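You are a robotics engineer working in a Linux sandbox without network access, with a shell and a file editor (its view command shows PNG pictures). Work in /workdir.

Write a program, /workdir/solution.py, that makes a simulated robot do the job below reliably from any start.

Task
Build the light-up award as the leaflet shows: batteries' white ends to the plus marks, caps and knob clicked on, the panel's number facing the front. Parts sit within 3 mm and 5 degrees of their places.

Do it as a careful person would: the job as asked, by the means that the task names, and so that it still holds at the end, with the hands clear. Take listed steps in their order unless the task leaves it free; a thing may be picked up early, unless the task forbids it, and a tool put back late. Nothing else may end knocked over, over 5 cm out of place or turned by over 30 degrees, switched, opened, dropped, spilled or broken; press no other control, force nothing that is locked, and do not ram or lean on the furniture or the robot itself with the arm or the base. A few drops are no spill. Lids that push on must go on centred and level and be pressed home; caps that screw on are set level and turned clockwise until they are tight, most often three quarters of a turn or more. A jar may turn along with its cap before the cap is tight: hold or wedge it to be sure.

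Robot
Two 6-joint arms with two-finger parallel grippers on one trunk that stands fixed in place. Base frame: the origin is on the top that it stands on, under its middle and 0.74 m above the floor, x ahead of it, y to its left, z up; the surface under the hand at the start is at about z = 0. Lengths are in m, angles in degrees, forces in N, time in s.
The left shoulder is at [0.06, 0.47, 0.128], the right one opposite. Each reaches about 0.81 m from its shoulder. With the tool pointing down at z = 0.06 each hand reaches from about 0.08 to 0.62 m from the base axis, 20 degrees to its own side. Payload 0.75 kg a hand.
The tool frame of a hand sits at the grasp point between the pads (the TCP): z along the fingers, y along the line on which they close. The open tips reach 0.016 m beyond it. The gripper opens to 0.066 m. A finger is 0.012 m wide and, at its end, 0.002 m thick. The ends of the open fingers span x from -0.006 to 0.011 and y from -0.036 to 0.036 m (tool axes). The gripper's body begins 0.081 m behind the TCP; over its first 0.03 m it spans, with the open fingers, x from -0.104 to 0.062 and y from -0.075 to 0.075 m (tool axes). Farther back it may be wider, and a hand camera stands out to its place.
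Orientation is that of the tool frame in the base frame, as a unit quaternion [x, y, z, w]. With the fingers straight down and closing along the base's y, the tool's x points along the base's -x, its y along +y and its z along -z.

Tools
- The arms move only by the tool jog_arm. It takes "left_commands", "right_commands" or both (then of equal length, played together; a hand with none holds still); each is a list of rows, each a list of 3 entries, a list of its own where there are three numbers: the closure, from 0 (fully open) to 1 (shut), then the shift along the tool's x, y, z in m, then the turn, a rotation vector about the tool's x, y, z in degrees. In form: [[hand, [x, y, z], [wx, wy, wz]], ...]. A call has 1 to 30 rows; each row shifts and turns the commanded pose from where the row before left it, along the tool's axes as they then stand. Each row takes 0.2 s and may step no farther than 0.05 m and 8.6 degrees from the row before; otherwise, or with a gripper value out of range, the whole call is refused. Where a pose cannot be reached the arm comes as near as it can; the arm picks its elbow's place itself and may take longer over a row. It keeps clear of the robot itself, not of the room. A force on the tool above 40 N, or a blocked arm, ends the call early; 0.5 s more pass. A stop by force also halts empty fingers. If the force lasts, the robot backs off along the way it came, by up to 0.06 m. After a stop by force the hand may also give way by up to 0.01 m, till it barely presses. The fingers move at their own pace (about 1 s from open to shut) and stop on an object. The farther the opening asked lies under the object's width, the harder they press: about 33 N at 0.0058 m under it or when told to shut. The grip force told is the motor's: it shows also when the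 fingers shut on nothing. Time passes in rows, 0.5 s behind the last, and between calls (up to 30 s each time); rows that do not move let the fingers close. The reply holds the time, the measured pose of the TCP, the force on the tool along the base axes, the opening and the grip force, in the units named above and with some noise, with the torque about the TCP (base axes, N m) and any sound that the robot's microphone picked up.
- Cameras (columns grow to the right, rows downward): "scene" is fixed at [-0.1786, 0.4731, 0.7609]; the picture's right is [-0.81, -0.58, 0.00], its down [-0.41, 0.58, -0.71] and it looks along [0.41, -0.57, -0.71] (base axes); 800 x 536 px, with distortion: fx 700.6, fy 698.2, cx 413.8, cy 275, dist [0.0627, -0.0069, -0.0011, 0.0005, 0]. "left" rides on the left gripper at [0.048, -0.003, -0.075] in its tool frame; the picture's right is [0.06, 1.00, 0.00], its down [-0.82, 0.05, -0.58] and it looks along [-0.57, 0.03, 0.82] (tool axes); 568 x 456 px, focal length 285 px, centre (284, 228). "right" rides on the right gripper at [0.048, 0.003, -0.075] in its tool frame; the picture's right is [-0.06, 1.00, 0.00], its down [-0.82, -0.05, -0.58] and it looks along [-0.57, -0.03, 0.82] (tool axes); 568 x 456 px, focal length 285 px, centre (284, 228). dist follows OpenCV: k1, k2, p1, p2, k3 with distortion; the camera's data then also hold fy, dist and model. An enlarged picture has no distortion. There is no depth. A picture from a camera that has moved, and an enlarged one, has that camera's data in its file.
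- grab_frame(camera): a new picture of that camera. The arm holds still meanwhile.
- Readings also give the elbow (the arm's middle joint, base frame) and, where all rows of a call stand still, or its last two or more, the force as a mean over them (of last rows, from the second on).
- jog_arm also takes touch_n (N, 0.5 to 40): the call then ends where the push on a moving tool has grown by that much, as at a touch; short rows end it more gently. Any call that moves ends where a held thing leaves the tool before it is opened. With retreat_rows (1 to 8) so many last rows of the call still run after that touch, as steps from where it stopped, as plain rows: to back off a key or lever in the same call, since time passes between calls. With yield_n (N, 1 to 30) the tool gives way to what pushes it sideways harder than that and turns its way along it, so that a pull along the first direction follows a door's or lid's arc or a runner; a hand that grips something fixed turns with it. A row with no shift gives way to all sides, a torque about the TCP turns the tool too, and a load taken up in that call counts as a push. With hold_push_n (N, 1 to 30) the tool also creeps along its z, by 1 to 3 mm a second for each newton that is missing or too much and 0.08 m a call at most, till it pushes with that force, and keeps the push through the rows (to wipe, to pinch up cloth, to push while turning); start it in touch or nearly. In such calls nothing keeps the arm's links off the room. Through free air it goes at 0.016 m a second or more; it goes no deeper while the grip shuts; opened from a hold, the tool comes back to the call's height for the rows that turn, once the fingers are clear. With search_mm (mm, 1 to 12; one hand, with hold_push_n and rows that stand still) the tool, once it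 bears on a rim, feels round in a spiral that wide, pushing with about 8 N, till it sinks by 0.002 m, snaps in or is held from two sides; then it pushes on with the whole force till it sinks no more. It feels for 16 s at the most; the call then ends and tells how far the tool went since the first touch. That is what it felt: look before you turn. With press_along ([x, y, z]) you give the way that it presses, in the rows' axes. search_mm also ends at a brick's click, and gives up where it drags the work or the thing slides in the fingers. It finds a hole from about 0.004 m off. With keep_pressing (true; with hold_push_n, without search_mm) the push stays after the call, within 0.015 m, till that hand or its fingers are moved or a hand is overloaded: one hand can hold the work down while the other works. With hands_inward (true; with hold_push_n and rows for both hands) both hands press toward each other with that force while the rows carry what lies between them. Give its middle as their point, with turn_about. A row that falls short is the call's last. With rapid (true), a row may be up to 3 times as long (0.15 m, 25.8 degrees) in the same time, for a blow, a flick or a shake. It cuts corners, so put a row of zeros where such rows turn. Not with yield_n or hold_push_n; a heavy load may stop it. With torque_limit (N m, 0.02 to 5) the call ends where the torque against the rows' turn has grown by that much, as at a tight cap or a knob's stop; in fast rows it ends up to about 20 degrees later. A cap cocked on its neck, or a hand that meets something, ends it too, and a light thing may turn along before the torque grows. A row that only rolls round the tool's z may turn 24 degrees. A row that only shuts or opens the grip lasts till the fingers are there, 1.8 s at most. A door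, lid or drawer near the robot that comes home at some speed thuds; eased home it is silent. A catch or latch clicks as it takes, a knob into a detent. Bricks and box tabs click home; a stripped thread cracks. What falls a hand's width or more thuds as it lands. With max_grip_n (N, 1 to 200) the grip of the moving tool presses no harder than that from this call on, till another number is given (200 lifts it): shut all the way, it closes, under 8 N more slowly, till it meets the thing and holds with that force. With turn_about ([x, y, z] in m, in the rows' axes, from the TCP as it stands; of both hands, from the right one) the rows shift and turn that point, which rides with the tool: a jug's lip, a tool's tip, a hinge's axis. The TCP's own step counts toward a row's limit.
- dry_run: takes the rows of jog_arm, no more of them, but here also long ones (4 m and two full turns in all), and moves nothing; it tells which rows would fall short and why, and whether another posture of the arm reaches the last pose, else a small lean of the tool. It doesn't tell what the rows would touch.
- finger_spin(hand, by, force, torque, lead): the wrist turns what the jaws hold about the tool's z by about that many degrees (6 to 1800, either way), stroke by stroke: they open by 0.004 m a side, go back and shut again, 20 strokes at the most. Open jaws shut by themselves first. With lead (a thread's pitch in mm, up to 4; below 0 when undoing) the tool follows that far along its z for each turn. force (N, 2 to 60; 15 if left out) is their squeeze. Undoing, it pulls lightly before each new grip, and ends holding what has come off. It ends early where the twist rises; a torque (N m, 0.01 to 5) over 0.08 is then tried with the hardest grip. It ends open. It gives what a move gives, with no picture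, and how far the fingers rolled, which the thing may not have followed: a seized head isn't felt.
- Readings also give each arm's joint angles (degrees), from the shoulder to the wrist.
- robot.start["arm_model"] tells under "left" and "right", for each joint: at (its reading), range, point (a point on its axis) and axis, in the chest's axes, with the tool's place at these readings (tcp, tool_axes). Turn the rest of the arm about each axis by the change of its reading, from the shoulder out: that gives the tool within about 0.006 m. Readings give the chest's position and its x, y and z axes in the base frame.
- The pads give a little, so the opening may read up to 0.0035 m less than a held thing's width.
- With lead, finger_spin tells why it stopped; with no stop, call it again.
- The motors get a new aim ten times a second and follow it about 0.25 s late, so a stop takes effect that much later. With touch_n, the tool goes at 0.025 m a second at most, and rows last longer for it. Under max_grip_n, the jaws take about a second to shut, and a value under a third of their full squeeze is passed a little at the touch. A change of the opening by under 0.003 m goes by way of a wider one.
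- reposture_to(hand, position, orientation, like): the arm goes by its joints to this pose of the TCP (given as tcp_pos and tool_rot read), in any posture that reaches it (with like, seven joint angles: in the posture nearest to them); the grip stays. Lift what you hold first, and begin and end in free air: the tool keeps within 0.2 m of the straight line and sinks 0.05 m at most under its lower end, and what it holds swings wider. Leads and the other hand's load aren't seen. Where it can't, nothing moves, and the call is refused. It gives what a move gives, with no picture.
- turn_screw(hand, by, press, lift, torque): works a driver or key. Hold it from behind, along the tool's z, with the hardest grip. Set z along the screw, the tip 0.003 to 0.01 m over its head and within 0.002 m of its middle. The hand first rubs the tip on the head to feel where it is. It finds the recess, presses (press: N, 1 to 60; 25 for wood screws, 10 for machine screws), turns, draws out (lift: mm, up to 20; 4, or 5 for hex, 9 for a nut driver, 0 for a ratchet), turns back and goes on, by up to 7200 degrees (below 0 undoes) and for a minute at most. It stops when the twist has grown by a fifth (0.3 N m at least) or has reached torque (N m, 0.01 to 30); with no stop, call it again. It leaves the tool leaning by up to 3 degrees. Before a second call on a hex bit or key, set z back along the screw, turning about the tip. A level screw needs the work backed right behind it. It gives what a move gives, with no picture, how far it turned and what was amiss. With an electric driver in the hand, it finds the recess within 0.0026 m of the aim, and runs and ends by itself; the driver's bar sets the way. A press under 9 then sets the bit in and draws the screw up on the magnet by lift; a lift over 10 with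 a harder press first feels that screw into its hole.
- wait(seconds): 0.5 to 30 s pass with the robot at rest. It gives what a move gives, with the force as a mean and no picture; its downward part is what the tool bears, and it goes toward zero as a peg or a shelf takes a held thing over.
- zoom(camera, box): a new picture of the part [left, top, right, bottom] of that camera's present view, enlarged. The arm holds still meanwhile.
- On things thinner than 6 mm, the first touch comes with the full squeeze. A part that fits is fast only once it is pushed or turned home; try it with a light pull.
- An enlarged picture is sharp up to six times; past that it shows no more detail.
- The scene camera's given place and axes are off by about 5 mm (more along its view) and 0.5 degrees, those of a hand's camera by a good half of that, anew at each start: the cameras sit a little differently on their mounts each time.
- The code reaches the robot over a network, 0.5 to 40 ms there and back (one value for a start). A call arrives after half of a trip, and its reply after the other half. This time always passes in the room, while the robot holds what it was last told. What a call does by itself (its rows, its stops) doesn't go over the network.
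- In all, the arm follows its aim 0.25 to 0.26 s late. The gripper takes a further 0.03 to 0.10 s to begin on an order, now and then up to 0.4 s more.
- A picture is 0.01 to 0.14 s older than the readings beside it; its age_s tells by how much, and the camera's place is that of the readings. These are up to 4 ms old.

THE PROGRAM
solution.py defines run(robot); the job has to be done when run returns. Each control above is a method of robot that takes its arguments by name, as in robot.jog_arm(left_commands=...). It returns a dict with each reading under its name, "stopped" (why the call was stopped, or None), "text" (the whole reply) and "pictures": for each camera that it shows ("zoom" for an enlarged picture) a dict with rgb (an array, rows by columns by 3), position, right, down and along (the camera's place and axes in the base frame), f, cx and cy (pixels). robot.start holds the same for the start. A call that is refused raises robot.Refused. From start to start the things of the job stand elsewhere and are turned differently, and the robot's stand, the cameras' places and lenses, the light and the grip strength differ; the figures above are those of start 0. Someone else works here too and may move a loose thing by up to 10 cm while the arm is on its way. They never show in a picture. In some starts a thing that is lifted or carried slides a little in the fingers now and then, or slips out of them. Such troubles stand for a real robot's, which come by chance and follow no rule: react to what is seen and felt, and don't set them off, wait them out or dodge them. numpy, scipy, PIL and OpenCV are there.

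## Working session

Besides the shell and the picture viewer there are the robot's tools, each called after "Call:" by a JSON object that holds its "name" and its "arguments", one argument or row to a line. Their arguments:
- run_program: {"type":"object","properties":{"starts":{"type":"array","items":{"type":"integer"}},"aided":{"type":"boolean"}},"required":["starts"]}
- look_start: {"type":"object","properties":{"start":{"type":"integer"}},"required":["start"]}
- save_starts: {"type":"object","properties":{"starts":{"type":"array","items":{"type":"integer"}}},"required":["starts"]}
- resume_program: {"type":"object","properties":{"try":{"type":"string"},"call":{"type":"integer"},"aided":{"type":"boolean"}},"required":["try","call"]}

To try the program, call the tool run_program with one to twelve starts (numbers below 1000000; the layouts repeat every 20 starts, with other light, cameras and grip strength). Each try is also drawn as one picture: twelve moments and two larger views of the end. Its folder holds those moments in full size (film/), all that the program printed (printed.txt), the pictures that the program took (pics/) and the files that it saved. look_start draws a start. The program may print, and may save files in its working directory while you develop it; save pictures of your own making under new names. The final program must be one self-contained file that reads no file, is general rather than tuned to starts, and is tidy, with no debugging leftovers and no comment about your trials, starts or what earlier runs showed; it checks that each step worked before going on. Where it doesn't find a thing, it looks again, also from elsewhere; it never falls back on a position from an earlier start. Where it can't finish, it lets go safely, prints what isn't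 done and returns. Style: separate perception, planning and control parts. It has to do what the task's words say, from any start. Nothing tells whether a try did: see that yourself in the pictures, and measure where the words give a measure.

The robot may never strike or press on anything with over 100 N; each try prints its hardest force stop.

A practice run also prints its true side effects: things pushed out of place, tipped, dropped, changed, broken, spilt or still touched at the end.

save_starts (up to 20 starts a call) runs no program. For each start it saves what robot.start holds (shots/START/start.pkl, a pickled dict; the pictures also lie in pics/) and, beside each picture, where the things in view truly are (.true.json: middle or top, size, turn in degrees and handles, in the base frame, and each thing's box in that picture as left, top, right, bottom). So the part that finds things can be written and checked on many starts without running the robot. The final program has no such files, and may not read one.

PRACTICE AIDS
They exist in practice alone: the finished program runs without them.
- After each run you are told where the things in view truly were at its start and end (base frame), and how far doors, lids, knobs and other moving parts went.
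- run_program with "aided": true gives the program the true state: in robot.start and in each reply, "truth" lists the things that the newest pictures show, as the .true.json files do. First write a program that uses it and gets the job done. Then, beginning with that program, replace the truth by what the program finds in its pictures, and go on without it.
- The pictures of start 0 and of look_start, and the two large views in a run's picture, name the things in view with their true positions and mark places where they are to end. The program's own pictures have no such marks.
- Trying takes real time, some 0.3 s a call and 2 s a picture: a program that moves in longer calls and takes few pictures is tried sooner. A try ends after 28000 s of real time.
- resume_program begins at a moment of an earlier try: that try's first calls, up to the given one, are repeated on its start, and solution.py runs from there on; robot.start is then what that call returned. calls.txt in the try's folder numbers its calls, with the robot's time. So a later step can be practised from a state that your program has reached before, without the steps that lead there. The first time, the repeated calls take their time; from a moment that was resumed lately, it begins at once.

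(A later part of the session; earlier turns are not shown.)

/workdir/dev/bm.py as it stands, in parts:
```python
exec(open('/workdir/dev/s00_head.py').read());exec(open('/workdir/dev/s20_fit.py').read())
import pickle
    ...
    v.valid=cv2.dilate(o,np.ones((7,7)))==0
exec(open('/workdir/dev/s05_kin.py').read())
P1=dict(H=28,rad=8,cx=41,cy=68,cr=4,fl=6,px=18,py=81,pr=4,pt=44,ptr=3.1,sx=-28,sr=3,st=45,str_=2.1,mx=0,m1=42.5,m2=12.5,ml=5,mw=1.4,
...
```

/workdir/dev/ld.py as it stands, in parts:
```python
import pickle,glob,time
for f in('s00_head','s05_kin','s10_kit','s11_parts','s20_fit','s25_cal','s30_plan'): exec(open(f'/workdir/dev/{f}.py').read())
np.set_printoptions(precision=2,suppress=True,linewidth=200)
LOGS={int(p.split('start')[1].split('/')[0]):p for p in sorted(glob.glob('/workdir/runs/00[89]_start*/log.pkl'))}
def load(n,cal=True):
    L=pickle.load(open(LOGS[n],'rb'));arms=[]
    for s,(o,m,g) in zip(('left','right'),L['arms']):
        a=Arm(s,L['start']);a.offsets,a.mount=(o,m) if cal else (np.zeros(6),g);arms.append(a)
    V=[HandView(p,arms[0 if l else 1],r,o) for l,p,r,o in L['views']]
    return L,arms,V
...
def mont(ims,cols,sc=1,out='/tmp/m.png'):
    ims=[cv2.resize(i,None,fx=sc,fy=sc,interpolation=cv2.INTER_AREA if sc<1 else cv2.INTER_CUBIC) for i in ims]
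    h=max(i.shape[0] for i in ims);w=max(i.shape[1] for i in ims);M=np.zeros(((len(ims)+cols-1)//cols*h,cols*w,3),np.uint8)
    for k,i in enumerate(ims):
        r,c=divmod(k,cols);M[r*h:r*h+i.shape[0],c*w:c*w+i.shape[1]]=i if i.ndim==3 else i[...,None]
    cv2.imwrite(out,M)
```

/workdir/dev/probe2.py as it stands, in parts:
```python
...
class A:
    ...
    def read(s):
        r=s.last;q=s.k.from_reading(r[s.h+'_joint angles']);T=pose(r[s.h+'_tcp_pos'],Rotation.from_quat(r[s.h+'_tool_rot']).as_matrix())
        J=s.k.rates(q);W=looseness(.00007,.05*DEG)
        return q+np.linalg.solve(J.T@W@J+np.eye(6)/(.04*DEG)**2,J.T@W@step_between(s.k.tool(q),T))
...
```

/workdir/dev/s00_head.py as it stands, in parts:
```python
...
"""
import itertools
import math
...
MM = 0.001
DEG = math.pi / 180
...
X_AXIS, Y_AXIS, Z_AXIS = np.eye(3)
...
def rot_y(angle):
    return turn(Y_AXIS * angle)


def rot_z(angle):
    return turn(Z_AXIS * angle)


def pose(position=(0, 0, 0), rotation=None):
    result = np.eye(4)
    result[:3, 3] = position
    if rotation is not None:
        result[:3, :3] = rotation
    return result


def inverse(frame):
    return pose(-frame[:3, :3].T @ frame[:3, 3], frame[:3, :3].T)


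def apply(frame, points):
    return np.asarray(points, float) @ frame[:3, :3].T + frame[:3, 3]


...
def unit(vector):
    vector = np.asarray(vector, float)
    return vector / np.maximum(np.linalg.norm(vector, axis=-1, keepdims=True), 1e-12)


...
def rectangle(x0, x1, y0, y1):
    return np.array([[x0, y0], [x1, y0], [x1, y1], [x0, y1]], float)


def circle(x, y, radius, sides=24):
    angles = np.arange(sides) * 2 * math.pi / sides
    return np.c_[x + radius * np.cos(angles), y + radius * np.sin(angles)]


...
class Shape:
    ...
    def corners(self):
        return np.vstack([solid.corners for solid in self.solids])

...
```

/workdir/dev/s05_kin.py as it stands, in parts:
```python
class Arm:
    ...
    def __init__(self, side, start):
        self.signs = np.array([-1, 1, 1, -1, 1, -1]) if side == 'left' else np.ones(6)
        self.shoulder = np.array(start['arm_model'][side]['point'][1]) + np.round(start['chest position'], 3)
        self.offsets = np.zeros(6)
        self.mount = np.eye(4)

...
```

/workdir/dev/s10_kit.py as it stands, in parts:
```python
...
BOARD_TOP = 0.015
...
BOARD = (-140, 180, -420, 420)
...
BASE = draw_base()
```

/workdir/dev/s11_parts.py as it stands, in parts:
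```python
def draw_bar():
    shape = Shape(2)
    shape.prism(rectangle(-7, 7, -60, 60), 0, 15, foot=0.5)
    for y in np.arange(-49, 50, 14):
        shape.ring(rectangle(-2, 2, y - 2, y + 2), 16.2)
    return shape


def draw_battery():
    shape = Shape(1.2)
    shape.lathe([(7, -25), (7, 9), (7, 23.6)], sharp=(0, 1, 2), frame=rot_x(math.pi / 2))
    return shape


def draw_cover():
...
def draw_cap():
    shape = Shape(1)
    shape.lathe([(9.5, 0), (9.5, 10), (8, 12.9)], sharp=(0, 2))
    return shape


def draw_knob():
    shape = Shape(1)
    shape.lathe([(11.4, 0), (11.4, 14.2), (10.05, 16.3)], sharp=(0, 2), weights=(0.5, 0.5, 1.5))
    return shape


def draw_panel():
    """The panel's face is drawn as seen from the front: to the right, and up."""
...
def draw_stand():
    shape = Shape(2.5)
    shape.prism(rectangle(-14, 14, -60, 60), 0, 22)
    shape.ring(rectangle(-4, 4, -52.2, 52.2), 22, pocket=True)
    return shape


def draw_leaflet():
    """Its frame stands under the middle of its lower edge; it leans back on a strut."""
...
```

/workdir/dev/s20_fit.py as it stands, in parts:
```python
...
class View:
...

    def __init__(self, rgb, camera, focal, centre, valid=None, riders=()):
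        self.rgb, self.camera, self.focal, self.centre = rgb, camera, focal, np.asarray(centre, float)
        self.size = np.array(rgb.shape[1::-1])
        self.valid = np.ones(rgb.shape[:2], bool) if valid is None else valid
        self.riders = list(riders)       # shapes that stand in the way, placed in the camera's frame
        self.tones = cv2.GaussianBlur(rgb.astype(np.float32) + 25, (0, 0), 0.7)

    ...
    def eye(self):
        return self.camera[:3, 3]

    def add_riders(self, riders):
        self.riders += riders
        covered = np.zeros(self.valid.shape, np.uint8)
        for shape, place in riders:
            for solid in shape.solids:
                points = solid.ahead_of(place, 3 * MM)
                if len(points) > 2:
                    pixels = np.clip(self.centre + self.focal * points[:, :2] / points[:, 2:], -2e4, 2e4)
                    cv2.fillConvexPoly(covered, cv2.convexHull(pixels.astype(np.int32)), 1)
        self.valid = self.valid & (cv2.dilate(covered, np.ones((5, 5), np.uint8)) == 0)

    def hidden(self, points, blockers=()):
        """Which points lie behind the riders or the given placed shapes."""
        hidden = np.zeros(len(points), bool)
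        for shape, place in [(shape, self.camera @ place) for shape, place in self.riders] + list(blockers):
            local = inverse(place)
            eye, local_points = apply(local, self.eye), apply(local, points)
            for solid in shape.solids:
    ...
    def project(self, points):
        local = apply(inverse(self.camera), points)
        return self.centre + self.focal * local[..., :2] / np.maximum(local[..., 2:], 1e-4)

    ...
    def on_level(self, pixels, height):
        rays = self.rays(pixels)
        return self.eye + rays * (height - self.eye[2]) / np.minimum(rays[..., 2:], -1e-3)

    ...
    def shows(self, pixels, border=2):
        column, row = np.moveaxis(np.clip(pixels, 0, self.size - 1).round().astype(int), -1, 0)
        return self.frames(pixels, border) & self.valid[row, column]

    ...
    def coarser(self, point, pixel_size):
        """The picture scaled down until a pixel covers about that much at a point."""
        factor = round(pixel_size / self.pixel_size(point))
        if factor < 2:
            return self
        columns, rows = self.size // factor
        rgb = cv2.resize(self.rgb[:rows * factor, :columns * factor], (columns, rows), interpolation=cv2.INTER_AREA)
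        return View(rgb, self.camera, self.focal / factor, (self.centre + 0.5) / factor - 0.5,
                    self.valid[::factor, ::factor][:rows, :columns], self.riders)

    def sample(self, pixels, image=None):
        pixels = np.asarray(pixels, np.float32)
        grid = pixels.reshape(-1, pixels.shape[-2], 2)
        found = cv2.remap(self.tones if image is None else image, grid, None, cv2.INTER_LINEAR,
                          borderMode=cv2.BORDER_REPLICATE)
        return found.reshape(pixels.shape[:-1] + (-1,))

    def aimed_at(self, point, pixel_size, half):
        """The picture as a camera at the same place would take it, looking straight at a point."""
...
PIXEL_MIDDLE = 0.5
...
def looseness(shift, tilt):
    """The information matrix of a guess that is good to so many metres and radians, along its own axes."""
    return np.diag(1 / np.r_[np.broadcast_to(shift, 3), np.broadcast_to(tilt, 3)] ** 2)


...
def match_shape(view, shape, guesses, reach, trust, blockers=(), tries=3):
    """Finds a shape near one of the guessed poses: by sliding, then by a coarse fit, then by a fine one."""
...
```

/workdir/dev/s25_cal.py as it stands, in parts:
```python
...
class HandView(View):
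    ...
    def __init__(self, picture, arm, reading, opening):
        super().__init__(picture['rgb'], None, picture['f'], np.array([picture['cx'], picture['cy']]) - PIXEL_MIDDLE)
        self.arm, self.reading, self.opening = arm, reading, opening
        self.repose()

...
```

View /tmp/m.png

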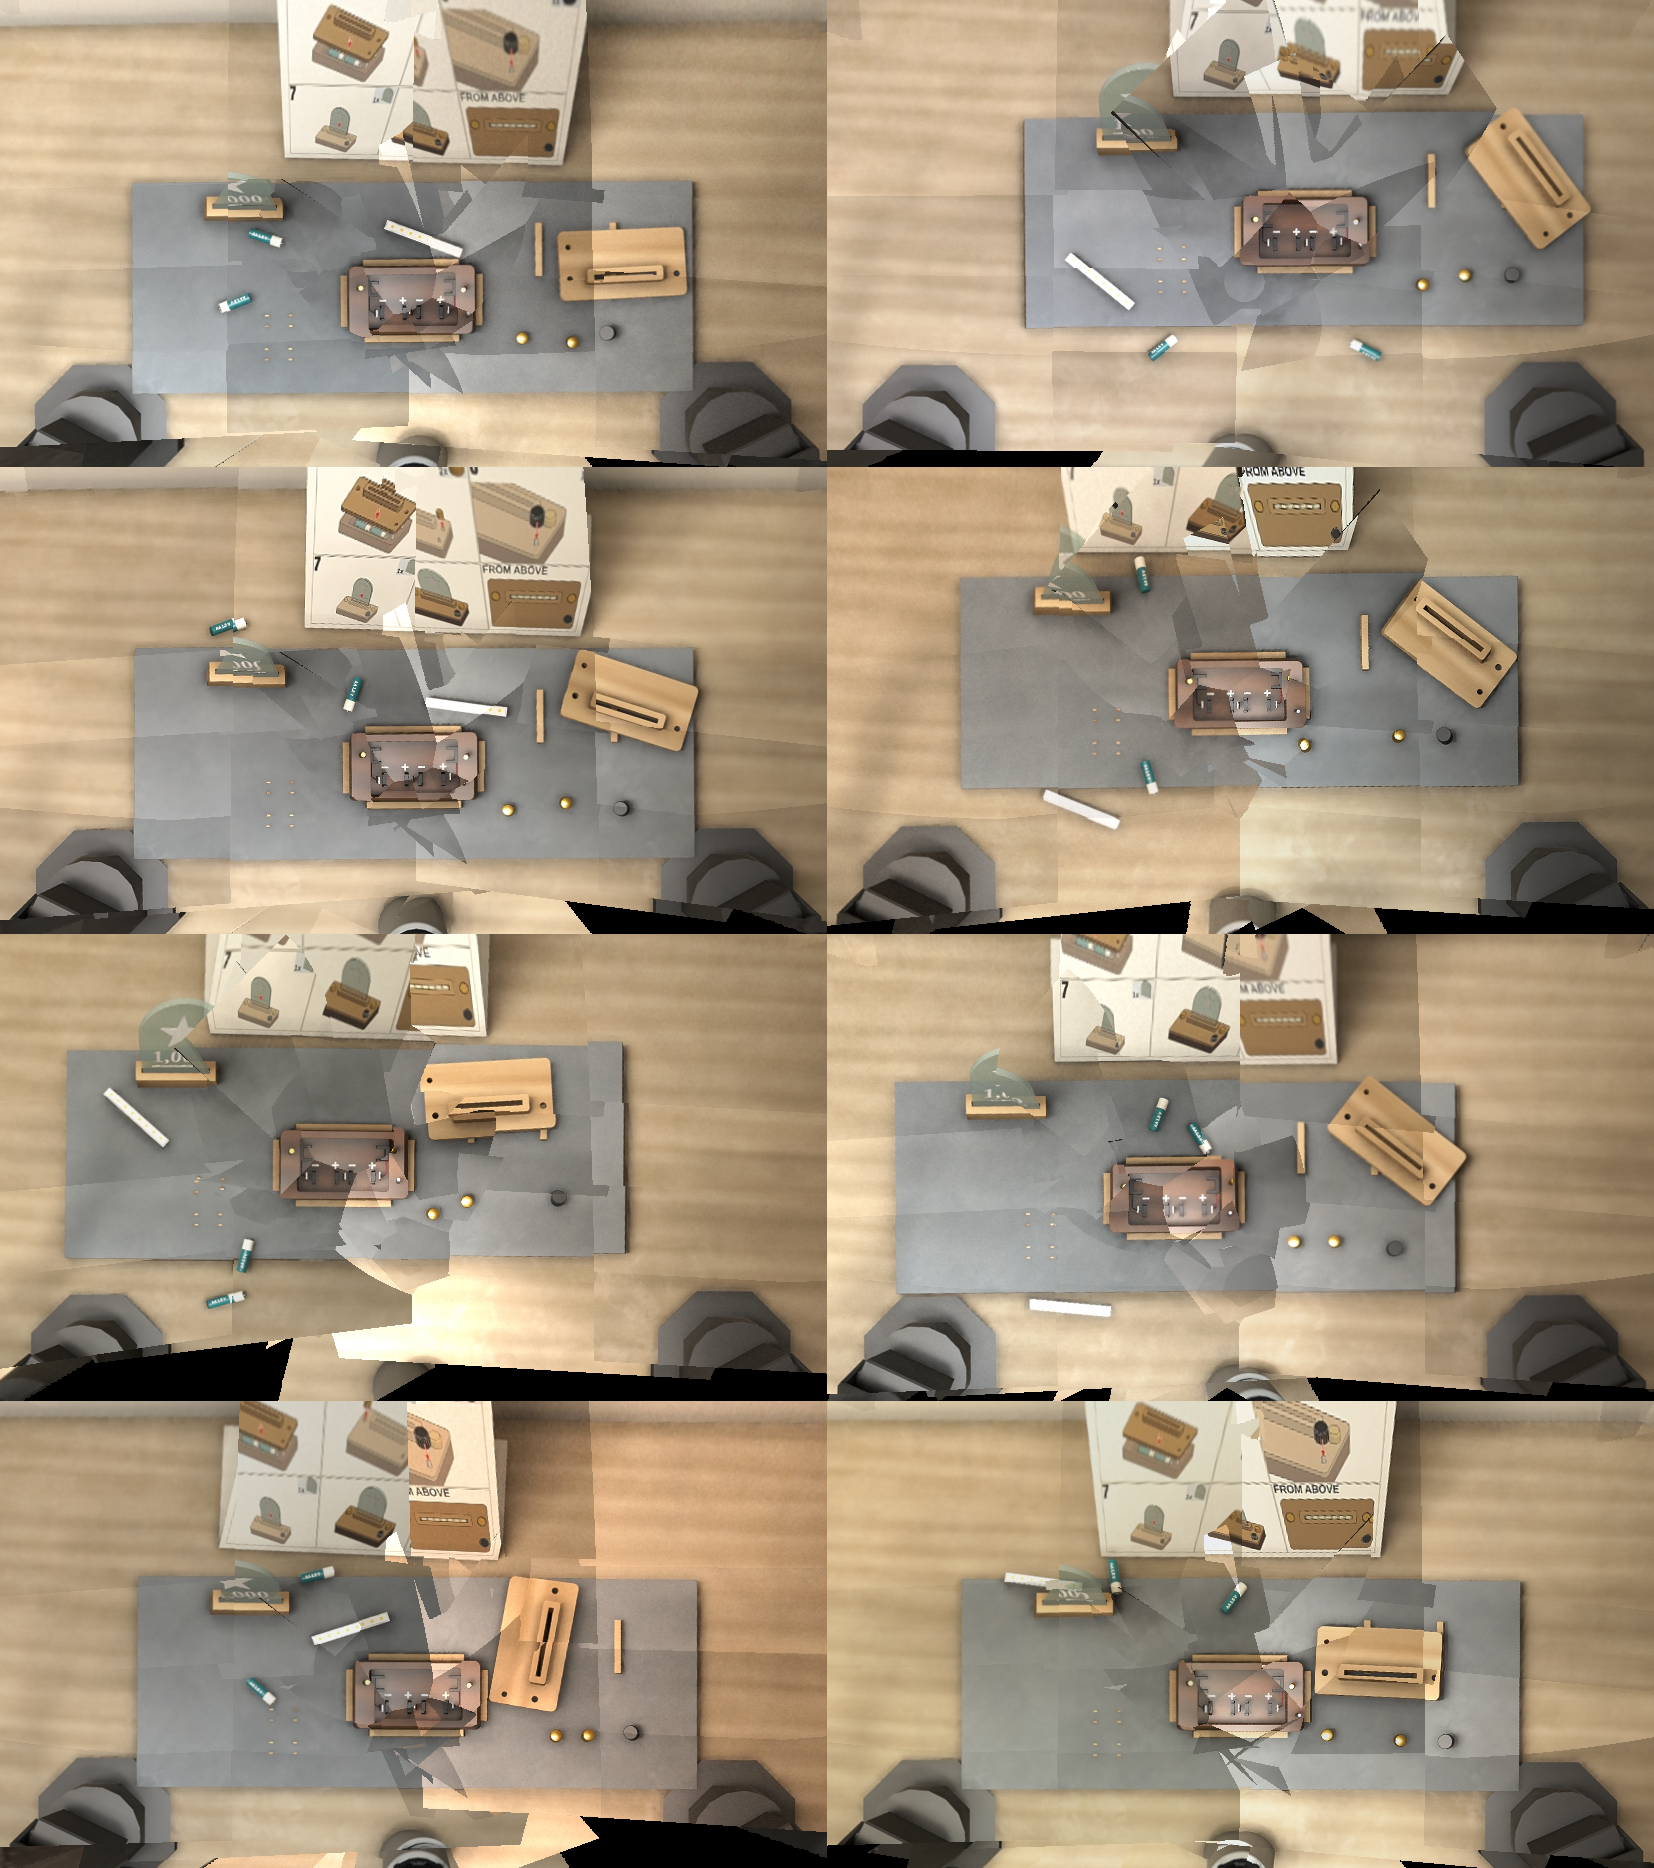

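```bash
cd /workdir/dev && cat >> ld.py <<'E'
BAR,BATTERY,COVER,CAP,KNOB,PANEL,STAND,LEAFLET=[f() for f in(draw_bar,draw_battery,draw_cover,draw_cap,draw_knob,draw_panel,draw_stand,draw_leaflet)]
def truth_guesses(L):
    tb=[t for t in L['truth'] if t['name']=='light kit board'][0]['centre'];d=L['base'][:3,3]-[tb[0]-.02,tb[1],.015]
    out=[]
    for t in L['truth']:
        c=np.array(t['centre'])+d;y=t['yaw']*DEG+math.pi/2;n=t['name']
        if n=='led bar': out.append((n,BAR,[pose(c,rot_z(y)@rot_y(r))@pose([0,0,-.008]) for r in((0,) if t['tilt']<45 else (math.pi/2,-math.pi/2))]))
        if n=='teal battery': out.append((n,BATTERY,[pose(c,rot_z(y+r)) for r in(0,math.pi)]))
        if n=='slotted cover': out.append((n,COVER,[pose(c-[0,0,.011],rot_z(y+r)) for r in(0,math.pi)]))
        if n=='dome cap': out.append((n,CAP,[pose(c-[0,0,.007])]))
        if n=='dimmer knob': out.append((n,KNOB,[pose(c-[0,0,.008])]))
        if n=='light base': out.append((n,BASE,[L['base']]))
        if n=='engraved panel': out.append(('stand',STAND,[pose([*c[:2],.015])]))
    return out
E
cat > t30.py <<'E'
exec(open('/workdir/dev/ld.py').read())
from collections import defaultdict
D=defaultdict(list);crops=defaultdict(list)
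def disc(r,z,c=(0,0)): return np.array([(c[0]+x,c[1]+y,z) for x in np.linspace(-r,r,7) for y in np.linspace(-r,r,7) if x*x+y*y<=r*r*1.01])*MM
P={'led bar':{'bar':np.array([(x,y,15) for x in(-4.5,4.5) for y in range(-55,56,10)])*MM},
'teal battery':{'teal':np.array([(x,y,6) for x in(-3.5,0,3.5) for y in range(-6,22,3)])*MM,'white':np.array([(x,y,6.5) for x in(-2,2) for y in(-20,-17,-14)])*MM},
'slotted cover':{'cover':np.array([(x,y,8) for x in(-40,-25,-10) for y in range(-65,66,13)])*MM},
'dome cap':{'cap':disc(6.5,12.5)},'dimmer knob':{'knob':disc(7,16.3)},
'light base':{'base':np.array([(x,y,28) for x in(-46,46) for y in range(-80,81,16)]+[(x,y,28) for x in(-10,0,35) for y in(-80,80)])*MM},
'stand':{'stand':np.array([(x,y,22) for x in(-9,) for y in range(-50,51,10)])*MM}}
for n in LOGS:
    L,arms,V=load(n);G=truth_guesses(L)
    bp=apply(L['base'],np.array([(x,y,0) for x in range(-130,171,20) for y in range(-410,411,20)])*MM)
    tp=np.array([(x,y,0) for x in np.arange(.1,.55,.02) for y in np.arange(-.6,.6,.02)]);q=apply(inverse(L['base']),tp);tp=tp[(q[:,0]<-.15)|(np.abs(q[:,1])>.44)]
    def f(v,p): 
        px=v.project(p);ok=v.shows(px)
        if ok.sum()==0: return np.zeros((0,3))
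        t=np.log(v.sample(px[ok][None])[0]-15);return np.c_[t[:,0]-t[:,1],t[:,1]-t[:,2],t.mean(1)]
    for a in arms:
        vs=[v for v in V if v.arm is a];ref=np.median(np.vstack([f(v,bp) for v in vs]),0)
        print(n,ref,end=' ')
        for v in vs[:8]+vs[8::3]:
            b=f(v,bp)
            if len(b)<30: continue
            r=np.r_[ref[:2],np.median(b[:,2])]
            D['board'].append(np.median(b,0)-r);t=f(v,tp)
            if len(t)>20: D['table'].append(np.median(t,0)-r)
            for name,sh,gs in G:
                if not v.shows(v.project(apply(gs[0],sh.corners()))).all() or unit(v.eye-gs[0][:3,3])[2]<.7: continue
                ft=match_shape(v,sh,gs,.012,looseness(.004,[.02,.02,.1]))
                D['sup_'+name].append([ft.support,ft.count,np.linalg.norm(ft.place[:2,3]-gs[0][:2,3])*1e3])
                if ft.support>.6:
                    for k,p in P[name].items():
                        c=f(v,apply(ft.place,p))
                        if len(c): D[k].append(np.median(c,0)-r)
                if name in('dome cap','dimmer knob'): crops[name].append(v.aimed_at(gs[0][:3,3]+[0,0,.008],.0008,28).rgb[...,::-1])
    print()
for k,v in D.items():
    v=np.array(v);print('%-20s'%k,len(v),*[np.percentile(v[:,i],[1,10,50,90,99]) for i in range(3)])
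mont(crops['dome cap'][::2][:60]+crops['dimmer knob'][:80],20,1.3)
E
time python t30.py
```

```text
106 [-0.    0.02  4.97] 106 [0.02 0.03 4.98] 
100 [-0.01  0.    4.94] 100 [0.01 0.03 5.02] 
101 [ 0.   -0.01  4.96] 101 [-0.    0.01  5.01] 
103 [-0.02  0.01  4.94] 103 [-0.01  0.01  5.18] 
104 [0.01 0.02 4.96] 104 [0.01 0.03 5.02] 
108 [0.04 0.06 4.9 ] 108 [-0.01  0.01  5.  ] 
109 [0.01 0.05 4.86] 109 [0.02 0.04 5.08] 
112 [-0.01  0.02  5.01] 112 [0.02 0.03 5.  ] 
115 [0.   0.03 4.85] 115 [0.09 0.08 5.04] 
117 [0.01 0.08 4.88] 117 [0.01 0.04 5.04] 
118 [0.01 0.03 4.95] 118 [0.01 0.01 4.97] 
board                225 [-0.01 -0.01  0.    0.    0.02] [-0.01 -0.01  0.    0.    0.02] [0. 0. 0. 0. 0.]
table                191 [0.09 0.1  0.12 0.14 0.15] [0.14 0.15 0.18 0.21 0.21] [-0.26 -0.14  0.15  0.27  0.34]
sup_stand            50 [0.82 0.85 0.89 0.94 0.96] [273.12 273.12 292.92 292.92 292.92] [0.43 0.73 1.68 3.07 4.62]
stand                50 [0.11 0.12 0.15 0.17 0.18] [0.25 0.25 0.26 0.27 0.28] [0.23 0.26 0.3  0.37 0.46]
sup_teal battery     100 [0.58 0.71 0.86 0.97 1.  ] [120.95 142.   144.   144.   144.  ] [0.14 0.53 1.46 3.45 6.18]
teal                 97 [-0.66 -0.42 -0.29 -0.19 -0.09] [-0.03 -0.03 -0.01  0.    0.04] [-0.21 -0.11  0.06  0.2   0.34]
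white                97 [-0.36 -0.02 -0.    0.01  0.04] [-0.04 -0.03 -0.    0.03  0.09] [-0.05  0.44  0.54  0.63  0.73]
sup_led bar          50 [0.6  0.66 0.75 0.88 0.95] [149.1 185.8 254.  254.  254. ] [ 0.52  0.81  1.63 13.62 20.04]
bar                  49 [-0.01 -0.    0.01  0.02  0.05] [-0.02 -0.01  0.01  0.04  0.07] [0.26 0.35 0.52 0.6  0.64]
sup_dome cap         86 [0.61 0.71 0.9  0.98 0.99] [113.67 118.09 129.78 129.78 130.19] [0.34 0.66 1.98 3.75 6.97]
cap                  85 [-0.04  0.01  0.18  0.25  0.26] [0.05 0.15 0.58 0.73 0.77] [-0.48 -0.36  0.06  0.39  0.5 ]
sup_slotted cover    20 [0.76 0.79 0.86 0.95 0.98] [591.16 646.68 674.1  694.3  695.18] [0.35 1.03 1.69 3.82 6.34]
cover                20 [0.09 0.11 0.19 0.2  0.2 ] [0.26 0.26 0.3  0.31 0.33] [-0.04  0.08  0.15  0.25  0.32]
sup_dimmer knob      32 [0.84 0.88 0.94 0.98 0.99] [136.57 138.77 140.57 140.57 140.57] [0.41 0.67 2.13 3.29 7.8 ]
knob                 32 [0.02 0.02 0.03 0.03 0.03] [-0.    0.    0.01  0.01  0.01] [-0.8  -0.77 -0.54 -0.16 -0.04]
sup_light base       15 [0.89 0.9  0.93 0.95 0.96] [ 995.84 1018.86 1028.51 1042.14 1048.1 ] [0.15 0.2  0.43 0.94 1.63]
base                 15 [0.24 0.26 0.29 0.29 0.3 ] [0.16 0.17 0.18 0.19 0.2 ] [-0.35 -0.34 -0.25 -0.08  0.05]
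real	0m10.149s
user	0m9.985s
sys	0m0.244s
```

View /tmp/m.png

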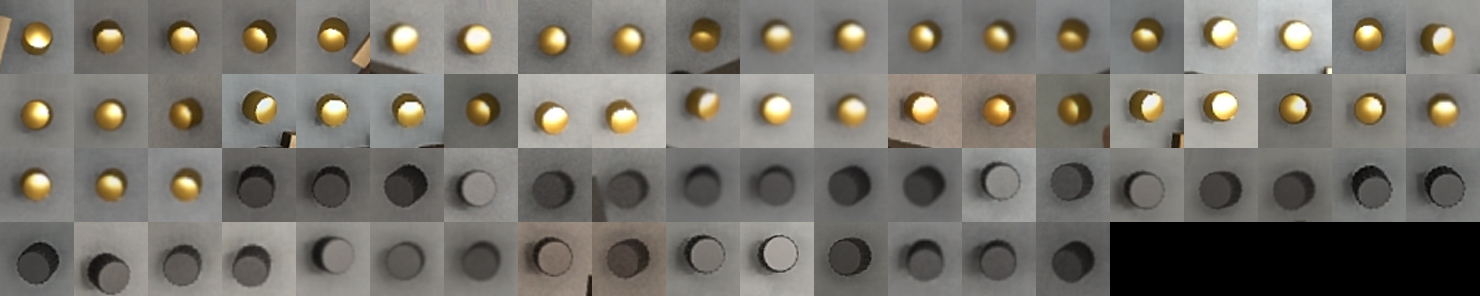

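```bash
cd /workdir/dev && cat > s12_kinds.py <<'E'


class Kind:
    """A kind of thing: its drawing, its look from above, and the ways in which it comes to rest.

    patches: (paint, outline) pairs, seen at that height above the ground; period: the turn that repeats them."""

    def __init__(self, name, shape, patches, height, period, rests):
        self.name, self.shape, self.patches, self.period, self.rests = name, shape, patches, period, rests
        self.height = height * MM
        corners = shape.corners()
        self.middle = (corners.min(axis=0) + corners.max(axis=0)) / 2
        self.radius = np.linalg.norm(corners - self.middle, axis=1).max()


def at(x=0, y=0, z=0, rotation=None):
    return pose(np.array([x, y, z]) * MM, rotation)


HALF_TURN = at(rotation=rot_z(math.pi))

BASE_KIND = Kind('base', BASE, [('walnut', rectangle(-51, 51, -95, 95))], 24, math.pi, [at(), HALF_TURN])
LEAFLET = Kind('leaflet', draw_leaflet(), [('paper', rectangle(0, 70, -210, 210))], 10, 2 * math.pi, [at()])
STAND = Kind('stand', draw_stand(), [('pine', rectangle(-14, 14, -60, 60))], 18, math.pi, [at()])
BAR = Kind('LED bar', draw_bar(), [('white', rectangle(-7, 7, -60, 60))], 12, math.pi, [at()])
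BATTERY = Kind('battery', draw_battery(), [('teal', rectangle(-7, 7, -9, 25)), ('white', rectangle(-7, 7, -24, -9))],
               9, 2 * math.pi, [at(z=7)])
COVER = Kind('cover', draw_cover(), [('pine', rectangle(-51, 51, -95, 95))], 15, math.pi,
             [at(z=6), at(z=6) @ HALF_TURN])
CAP = Kind('cap', draw_cap(), [('brass', circle(0, 0, 9.5))], 8, 0, [at()])
KNOB = Kind('knob', draw_knob(), [('dark', circle(0, 0, 11.4))], 9, 0, [at()])
PANEL = Kind('panel', draw_panel(), [], 6, 2 * math.pi, [at()])
E
cat > s22_find.py <<'E'


# ======================================================================================================================
# Perception: finding things by their paints, and confirming them by their edges
# ======================================================================================================================

CELL = 2 * MM
TABLE_AREA = (np.array([0.02, -0.72]), np.array([0.78, 0.72]))


def ramp(values, low, high):
    return np.clip((values - low) / (high - low), 0, 1)


def log_colours(tones):
    """Redness, yellowness and lightness, on scales on which the exposure and the colour cast only add a constant."""
    logs = np.log(tones - 15)
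    return np.stack([logs[..., 0] - logs[..., 1], logs[..., 1] - logs[..., 2], logs.mean(axis=-1)], axis=-1)


def colour_cast(views):
    """The redness and yellowness that a camera gives to grey things."""
    colours = np.vstack([log_colours(view.tones[::6, ::6][view.valid[::6, ::6]]) for view in views])
    colours = colours[(colours[:, 2] > math.log(80)) & (colours[:, 2] < math.log(200)), :2]
    cast = np.percentile(colours, 15, axis=0)
    for width in (0.1, 0.06, 0.04):
        cast = np.median(colours[np.linalg.norm(colours - cast, axis=1) < width], axis=0)
    return cast


def paint_share(paint, colours):
    """How much each colour, taken against the board's grey, looks like a paint."""
    red, yellow, light = np.moveaxis(colours, -1, 0)
    grey = 1 - ramp(np.hypot(red, yellow), 0.07, 0.15)
    return {'teal': lambda: ramp(-red, 0.06, 0.2),
            'brass': lambda: ramp(yellow, 0.38, 0.52),
            'pine': lambda: ramp(yellow, 0.2, 0.26) * (1 - ramp(yellow, 0.45, 0.55)),
            'walnut': lambda: ramp(red - yellow, 0.0, 0.07) * ramp(red, 0.1, 0.18),
            'white': lambda: grey * ramp(light, 0.12, 0.36),
            'paper': lambda: (1 - ramp(np.hypot(red, yellow), 0.1, 0.18)) * ramp(light, 0.1, 0.3),
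            'dark': lambda: grey * ramp(-light, 0.12, 0.5)}[paint]()


def stencil(outline, yaw, half):
    """Weights whose sum over a chart is high where an outline is filled and its surroundings are not."""
    inside = np.zeros((2 * half + 1,) * 2, np.uint8)
    corners = outline @ rot_z(yaw)[:2, :2].T * MM / CELL + half
    cv2.fillConvexPoly(inside, (corners[:, ::-1] * 16).round().astype(np.int32), 1, shift=4)
    apart = cv2.distanceTransform(1 - inside, cv2.DIST_L2, 3)
    around = (apart > 2) & (apart < 6)
    return (inside / inside.sum() - around / around.sum()).astype(np.float32)


def upright_trust(place, shift, tilt):
    """Like looseness, but with the doubts given along the room's axes."""
    axes = np.kron(np.eye(2), place[:3, :3])
    return axes.T @ looseness(shift, tilt) @ axes


class Finder:
    """Looks for things in views of the table."""

    LEAST_PAINT, LEAST_SUPPORT = 0.15, 0.55

    def __init__(self, bench):
        self.bench = bench
        self.casts = {}

    def chart(self, kind, views, area):
        """The ground as a grid of points, and how much of each of the kind's paints the views show above each."""
        low, high = np.maximum(area[0], TABLE_AREA[0]), np.minimum(area[1], TABLE_AREA[1])
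        flat = np.moveaxis(np.mgrid[low[0]:high[0]:CELL, low[1]:high[1]:CELL], 0, -1)
        ground = np.dstack([flat, self.bench.ground(flat)])
        points = ground + Z_AXIS * kind.height
        sums, weights = np.zeros((len(kind.patches),) + flat.shape[:2]), np.full(flat.shape[:2], 1e-3)
        for view in views:
            view = view.coarser(points.mean(axis=(0, 1)), CELL / 2).without(self.bench.screens(kind))
            pixels = view.project(points)
            rays = points - view.eye
            shown = view.shows(pixels) & (rays @ view.camera[:3, 2] > 0)
            if shown.any():
                colours = log_colours(view.sample(pixels)) - np.r_[self.casts[view.source], self.lightness(view)]
                weight = shown * unit(rays)[..., 2] ** 4
                sums += [weight * paint_share(paint, colours) for paint, _ in kind.patches]
                weights += weight
        return ground, (sums / weights).astype(np.float32)

    def lightness(self, view):
        """How light the board would look in a view."""
        pixels = np.argwhere(view.valid[::8, ::8])[:, ::-1] * 8
        flat = view.on_level(pixels, BOARD_TOP)[:, :2]
        on_table = ((flat > TABLE_AREA[0]) & (flat < TABLE_AREA[1])).all(axis=1)
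        colours = log_colours(view.tones[pixels[:, 1], pixels[:, 0]])[on_table if on_table.any() else slice(None)]
        wooden = ramp(colours[:, 1] - self.casts[view.source][1], 0.05, 0.15)
        return np.percentile(colours[:, 2] - 0.15 * wooden, 45)

    def spots(self, kind, views, area):
        """The places where the paints look most like the kind: (score, frame on the ground), best first."""
        ground, charts = self.chart(kind, views, area)
        extent = max(np.linalg.norm(outline, axis=1).max() for _, outline in kind.patches) * MM
        step = min(15 * DEG, 5 * CELL / extent)
        best, yaws = np.full(ground.shape[:2], -1, np.float32), np.zeros(ground.shape[:2])
        for yaw in np.linspace(0, kind.period, max(1, round(kind.period / step)), endpoint=False):
            scores = [np.maximum(cv2.filter2D(chart, -1, stencil(outline, yaw, int(extent / CELL) + 7),
                                              borderType=cv2.BORDER_CONSTANT), 0)
                      for chart, (_, outline) in zip(charts, kind.patches)]
            score = scores[0] * (0.5 + 0.5 * scores[-1] if len(scores) > 1 else 1)
            yaws[score > best] = yaw
            best = np.maximum(best, score)
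        while best.max() > self.LEAST_PAINT:
            index = np.unravel_index(best.argmax(), best.shape)
            yield float(best[index]), pose(ground[index], rot_z(yaws[index]))
            best[np.linalg.norm(ground[..., :2] - ground[index][:2], axis=2) < max(0.6 * extent, 0.014)] = -1

    def best_views(self, kind, place, views, count):
        """The views that show most of a placed thing, and show it largest."""
        points = apply(place, kind.shape.edges[::5, :3])

        def merit(view):
            shown = view.shows(view.project(points)) & ~view.hidden(points, self.bench.screens(kind))
            ray = place[:3, 3] - view.eye
            return shown.mean() ** 3 * view.focal * -unit(ray)[2] / np.linalg.norm(ray)

        return [view for view in sorted(views, key=merit, reverse=True)[:count] if merit(view) > 0]

    def confirm(self, kind, spot, views):
        """The best fit of the kind's edges near a spot."""
        guesses = [spot @ pose(rotation=rot_z(yaw)) @ rest for rest in kind.rests
                   for yaw in ((0, -4 * DEG, 4 * DEG) if kind.period else (0,))]
        trust = upright_trust(guesses[0], [0.02, 0.02, 0.004], np.array([2, 2, 10]) * DEG)
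        reach = 0.008 + 0.1 * kind.radius
        fits = [match_shape(view, kind.shape, guesses, reach, trust, self.bench.screens(kind))
                for view in self.best_views(kind, guesses[0], views, 2)]
        return max(fits, key=lambda fit: fit.support * fit.count, default=None)

    def find(self, kind, views, area=TABLE_AREA, taken=()):
        """The fit of the likeliest thing of a kind that is at none of the taken places, or None."""
        best, best_merit, tried = None, 0.0, 0
        for score, spot in self.spots(kind, views, area):
            if score <= best_merit or tried == 5:
                break
            if any(np.linalg.norm(spot[:2, 3] - place[:2, 3]) < 0.013 for place in taken):
                continue
            fit, tried = self.confirm(kind, spot, views), tried + 1
            if fit and fit.support > self.LEAST_SUPPORT and score * fit.support ** 2 > best_merit:
                best, best_merit = fit, score * fit.support ** 2
        return best
E
python - <<'E'
s=open('/workdir/dev/s20_fit.py').read()
s=s.replace('''    def __init__(self, rgb, camera, focal, centre, valid=None, riders=()):
        self.rgb, self.camera, self.focal, self.centre = rgb, camera, focal, np.asarray(centre, float)
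''','''    def __init__(self, rgb, camera, focal, centre, valid=None, riders=(), source='scene'):
        self.rgb, self.camera, self.focal, self.centre = rgb, camera, focal, np.asarray(centre, float)
        self.source = source
''')
s=s.replace('''        self.valid = self.valid & (cv2.dilate(covered, np.ones((5, 5), np.uint8)) == 0)
''','''        self.valid = self.valid & (cv2.dilate(covered, np.ones((5, 5), np.uint8)) == 0)

    def without(self, placed):
        """The same view with the placed shapes masked out."""
        view = copy.copy(self)
        view.add_riders([(shape, inverse(self.camera) @ place) for shape, place in placed])
        return view
''').replace("self.riders += riders","self.riders = self.riders + riders")
s=s.replace("[:rows, :columns], self.riders)","[:rows, :columns], self.riders, self.source)")
open('/workdir/dev/s20_fit.py','w').write(s)
s=open('/workdir/dev/s00_head.py').read()
s=s.replace("import itertools","import copy\nimport itertools")
open('/workdir/dev/s00_head.py','w').write(s)
s=open('/workdir/dev/s25_cal.py').read()
s=s.replace("""np.array([picture['cx'], picture['cy']]) - PIXEL_MIDDLE)
        self.arm,""","""np.array([picture['cx'], picture['cy']]) - PIXEL_MIDDLE,
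                         source=arm.side)
        self.arm,""")
open('/workdir/dev/s25_cal.py','w').write(s)
s=open('/workdir/dev/s05_kin.py').read()
s=s.replace("        self.signs =","        self.side = side\n        self.signs =")
open('/workdir/dev/s05_kin.py','w').write(s)
s=open('/workdir/dev/ld.py').read()
s=s.replace("'s11_parts','s20_fit',","'s11_parts','s12_kinds','s20_fit','s22_find',")
s=s.replace("BAR,BATTERY,COVER,CAP,KNOB,PANEL,STAND,LEAFLET=[f() for f in(draw_bar,draw_battery,draw_cover,draw_cap,draw_knob,draw_panel,draw_stand,draw_leaflet)]\n","").replace("(n,BASE,","(n,BASE_KIND,")
s=s.replace("        if n=='engraved panel'","        if n=='light-up award leaflet': out.append((n,LEAFLET,[pose([*c[:2],0],rot_z(y))@pose([-.0965,0,0])]))\n        if n=='engraved panel'")
open('/workdir/dev/ld.py','w').write(s)
E
cat > t31.py <<'E'
exec(open('/workdir/dev/ld.py').read())
class B:
    base=None;leaflet=None
    def ground(s,flat):
        if s.base is None: return np.full(flat.shape[:-1],BOARD_TOP)
        l=(flat-s.base[:2,3])@s.base[:2,:2]/MM
        return BOARD_TOP*((l[...,0]>BOARD[0])&(l[...,0]<BOARD[1])&(np.abs(l[...,1])<BOARD[3]))
    def screens(s,kind): return [] if s.leaflet is None or kind is LEAFLET else [(LEAFLET.shape,s.leaflet)]
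import sys
for n in LOGS:
    L,arms,V=load(n);G=truth_guesses(L);b=B();F=Finder(b);S=[]
    for a in arms:
        vs=[v for v in V if v.arm is a][:8];F.casts[a.side]=colour_cast(vs);S+=vs
    b.base=L['base'];print(n,F.casts['left'],F.casts['right'],end='\n   ');t0=time.time()
    for kind in(LEAFLET,BASE_KIND,STAND,BAR,BATTERY,COVER,CAP,KNOB):
        tr=[g[0] for _,k,g in G if k is kind];sp=list(itertools.islice(F.spots(kind,S,TABLE_AREA),6))
        d=lambda p:min([np.linalg.norm(p[:2,3]-t[:2,3])*1e3 for t in tr]+[999])
        good=[s for s,p in sp if d(p)<25];bad=[s for s,p in sp if d(p)>=25]
        taken=[];o=''
        for t in range(max(1,len(tr))):
            f=F.find(kind,S,taken=taken)
            if f: taken.append(f.place);o+=' %.2f/%d'%(f.support,d(f.place))
            else: o+=' NONE'
        if kind is LEAFLET and f: b.leaflet=f.place
        print('%s %.2f>%.2f%s |'%(kind.name[-4:],min(good[:len(tr)]+[9]),max(bad+[0]),o),end=' ')
    print('%.0fs'%(time.time()-t0))
E
time python t31.py
```

```text
106 [-0.01  0.01] [0.02 0.03]
   flet 0.24>0.30 0.98/212 | base 0.85>0.43 0.92/1 | tand 0.64>0.53 0.94/0 |  bar 9.00>0.63 0.59/427 | tery 0.70>0.00 0.98/0 0.90/0 | over 0.89>0.44 0.97/1 | cap 0.55>0.19 0.87/2 0.85/0 | knob 0.75>0.67 0.97/2 | 27s
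100 [-0.02 -0.  ] [0.01 0.02]
   flet 9.00>0.44 0.72/321 | base 0.78>0.44 0.92/0 | tand 0.57>0.58 0.87/1 |  bar 0.62>0.54 0.87/1 | tery 0.68>0.19 0.93/1 0.90/1 | over 0.87>0.44 0.94/3 | cap 0.34>0.23 0.76/2 0.65/2 | knob 0.47>0.50 0.93/3 | 25s
101 [-0.01 -0.02] [-0.    0.01]
   flet 9.00>0.32 0.78/98 | base 0.85>0.43 0.88/0 | tand 0.67>0.57 0.94/2 |  bar 0.75>0.59 0.83/2 | tery 0.59>0.16 0.97/0 0.98/3 | over 0.89>0.46 0.79/1 | cap 0.35>0.16 0.93/1 0.78/1 | knob 0.65>0.69 0.94/1 | 24s
103 [-0.02  0.  ] [-0.01  0.01]
   flet 9.00>0.44 NONE | base 0.79>0.43 0.92/0 | tand 0.58>0.57 0.83/1 |  bar 0.59>0.54 0.84/1 | tery 0.45>0.00 0.84/1 0.85/1 | over 0.86>0.44 0.89/2 | cap 0.41>0.19 0.99/1 0.98/6 | knob 9.00>0.66 0.55/914 | 24s
104 [0.01 0.02] [0.01 0.03]
   flet 9.00>0.48 NONE | base 0.81>0.44 0.93/1 | tand 0.57>0.58 0.87/1 |  bar 0.66>0.52 0.83/1 | tery 0.41>0.00 0.87/1 0.99/4 | over 0.89>0.45 0.94/2 | cap 0.38>0.22 0.84/2 0.92/2 | knob 0.57>0.75 0.95/2 | 24s
108 [0.03 0.05] [-0.01  0.01]
   flet 0.25>0.41 0.98/0 | base 0.84>0.43 0.93/1 | tand 0.68>0.51 0.94/1 |  bar 0.88>0.58 NONE | tery 0.44>0.22 0.99/1 0.89/0 | over 0.94>0.46 0.96/2 | cap 0.53>0.18 0.97/2 0.87/2 | knob 0.65>0.67 0.96/0 | 23s
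109 [0.   0.04] [0.02 0.04]
   flet 9.00>0.31 1.00/999 | base 0.84>0.43 0.91/0 | tand 0.69>0.52 0.92/1 |  bar 0.72>0.49 0.78/1 | tery 0.61>0.00 0.91/3 0.90/2 | over 0.89>0.44 0.88/6 | cap 0.40>0.20 0.95/5 0.91/6 | knob 0.72>0.62 0.95/3 | 24s
112 [-0.01  0.02] [0.02 0.03]
   flet 9.00>0.30 0.61/400 | base 9.00>0.42 0.59/6 | tand 0.62>0.61 0.91/1 |  bar 0.87>0.59 0.56/511 | tery 0.58>0.20 0.97/1 0.93/1 | over 0.48>0.42 0.89/3 | cap 9.00>0.28 0.63/345 NONE | knob 9.00>0.63 0.55/832 | 27s
115 [-0.    0.02] [0.09 0.08]
   flet 9.00>0.53 0.55/434 | base 0.81>0.44 0.89/0 | tand 0.61>0.54 0.86/1 |  bar 0.67>0.51 0.85/1 | tery 0.46>0.00 0.86/0 0.93/6 | over 0.77>0.43 0.91/1 | cap 0.43>0.21 0.96/1 0.89/1 | knob 0.46>0.69 0.98/2 | 24s
117 [0.01 0.07] [0.01 0.04]
   flet 9.00>0.60 NONE | base 0.79>0.42 0.93/1 | tand 0.53>0.59 0.84/0 |  bar 9.00>0.54 0.65/503 | tery 0.42>0.20 0.97/1 0.90/1 | over 0.75>0.45 0.94/1 | cap 0.45>0.23 0.90/1 0.81/0 | knob 0.47>0.69 0.98/3 | 25s
118 [0.01 0.02] [0.   0.01]
   flet 9.00>0.32 1.00/213 | base 0.84>0.43 0.91/0 | tand 0.65>0.52 0.96/0 |  bar 0.61>0.65 0.87/1 | tery 0.50>0.20 0.98/0 0.93/0 | over 0.96>0.47 0.80/1 | cap 0.49>0.19 0.89/1 0.83/1 | knob 0.69>0.66 0.96/0 | 25s
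real	4m33.869s
user	4m34.519s
sys	0m2.297s
```

```bash
cd /workdir/dev && sed -n '1,9p' t31.py > tb.py && python - <<'E'
exec(open('/workdir/dev/tb.py').read())
ims=[]
for n in (100,103,112,115,117,118):
    L,arms,V=load(n);b=B();F=Finder(b);S=[]
    for a in arms:
        vs=[v for v in V if v.arm is a][:8];F.casts[a.side]=colour_cast(vs);S+=vs
    b.base=L['base']
    for k in (LEAFLET,KNOB):
        g,c=F.chart(k,S,TABLE_AREA);ims.append((c[0][::-1,::-1]*255).astype(np.uint8))
mont(ims,4,.6)
E
```

```text
(no output)
```

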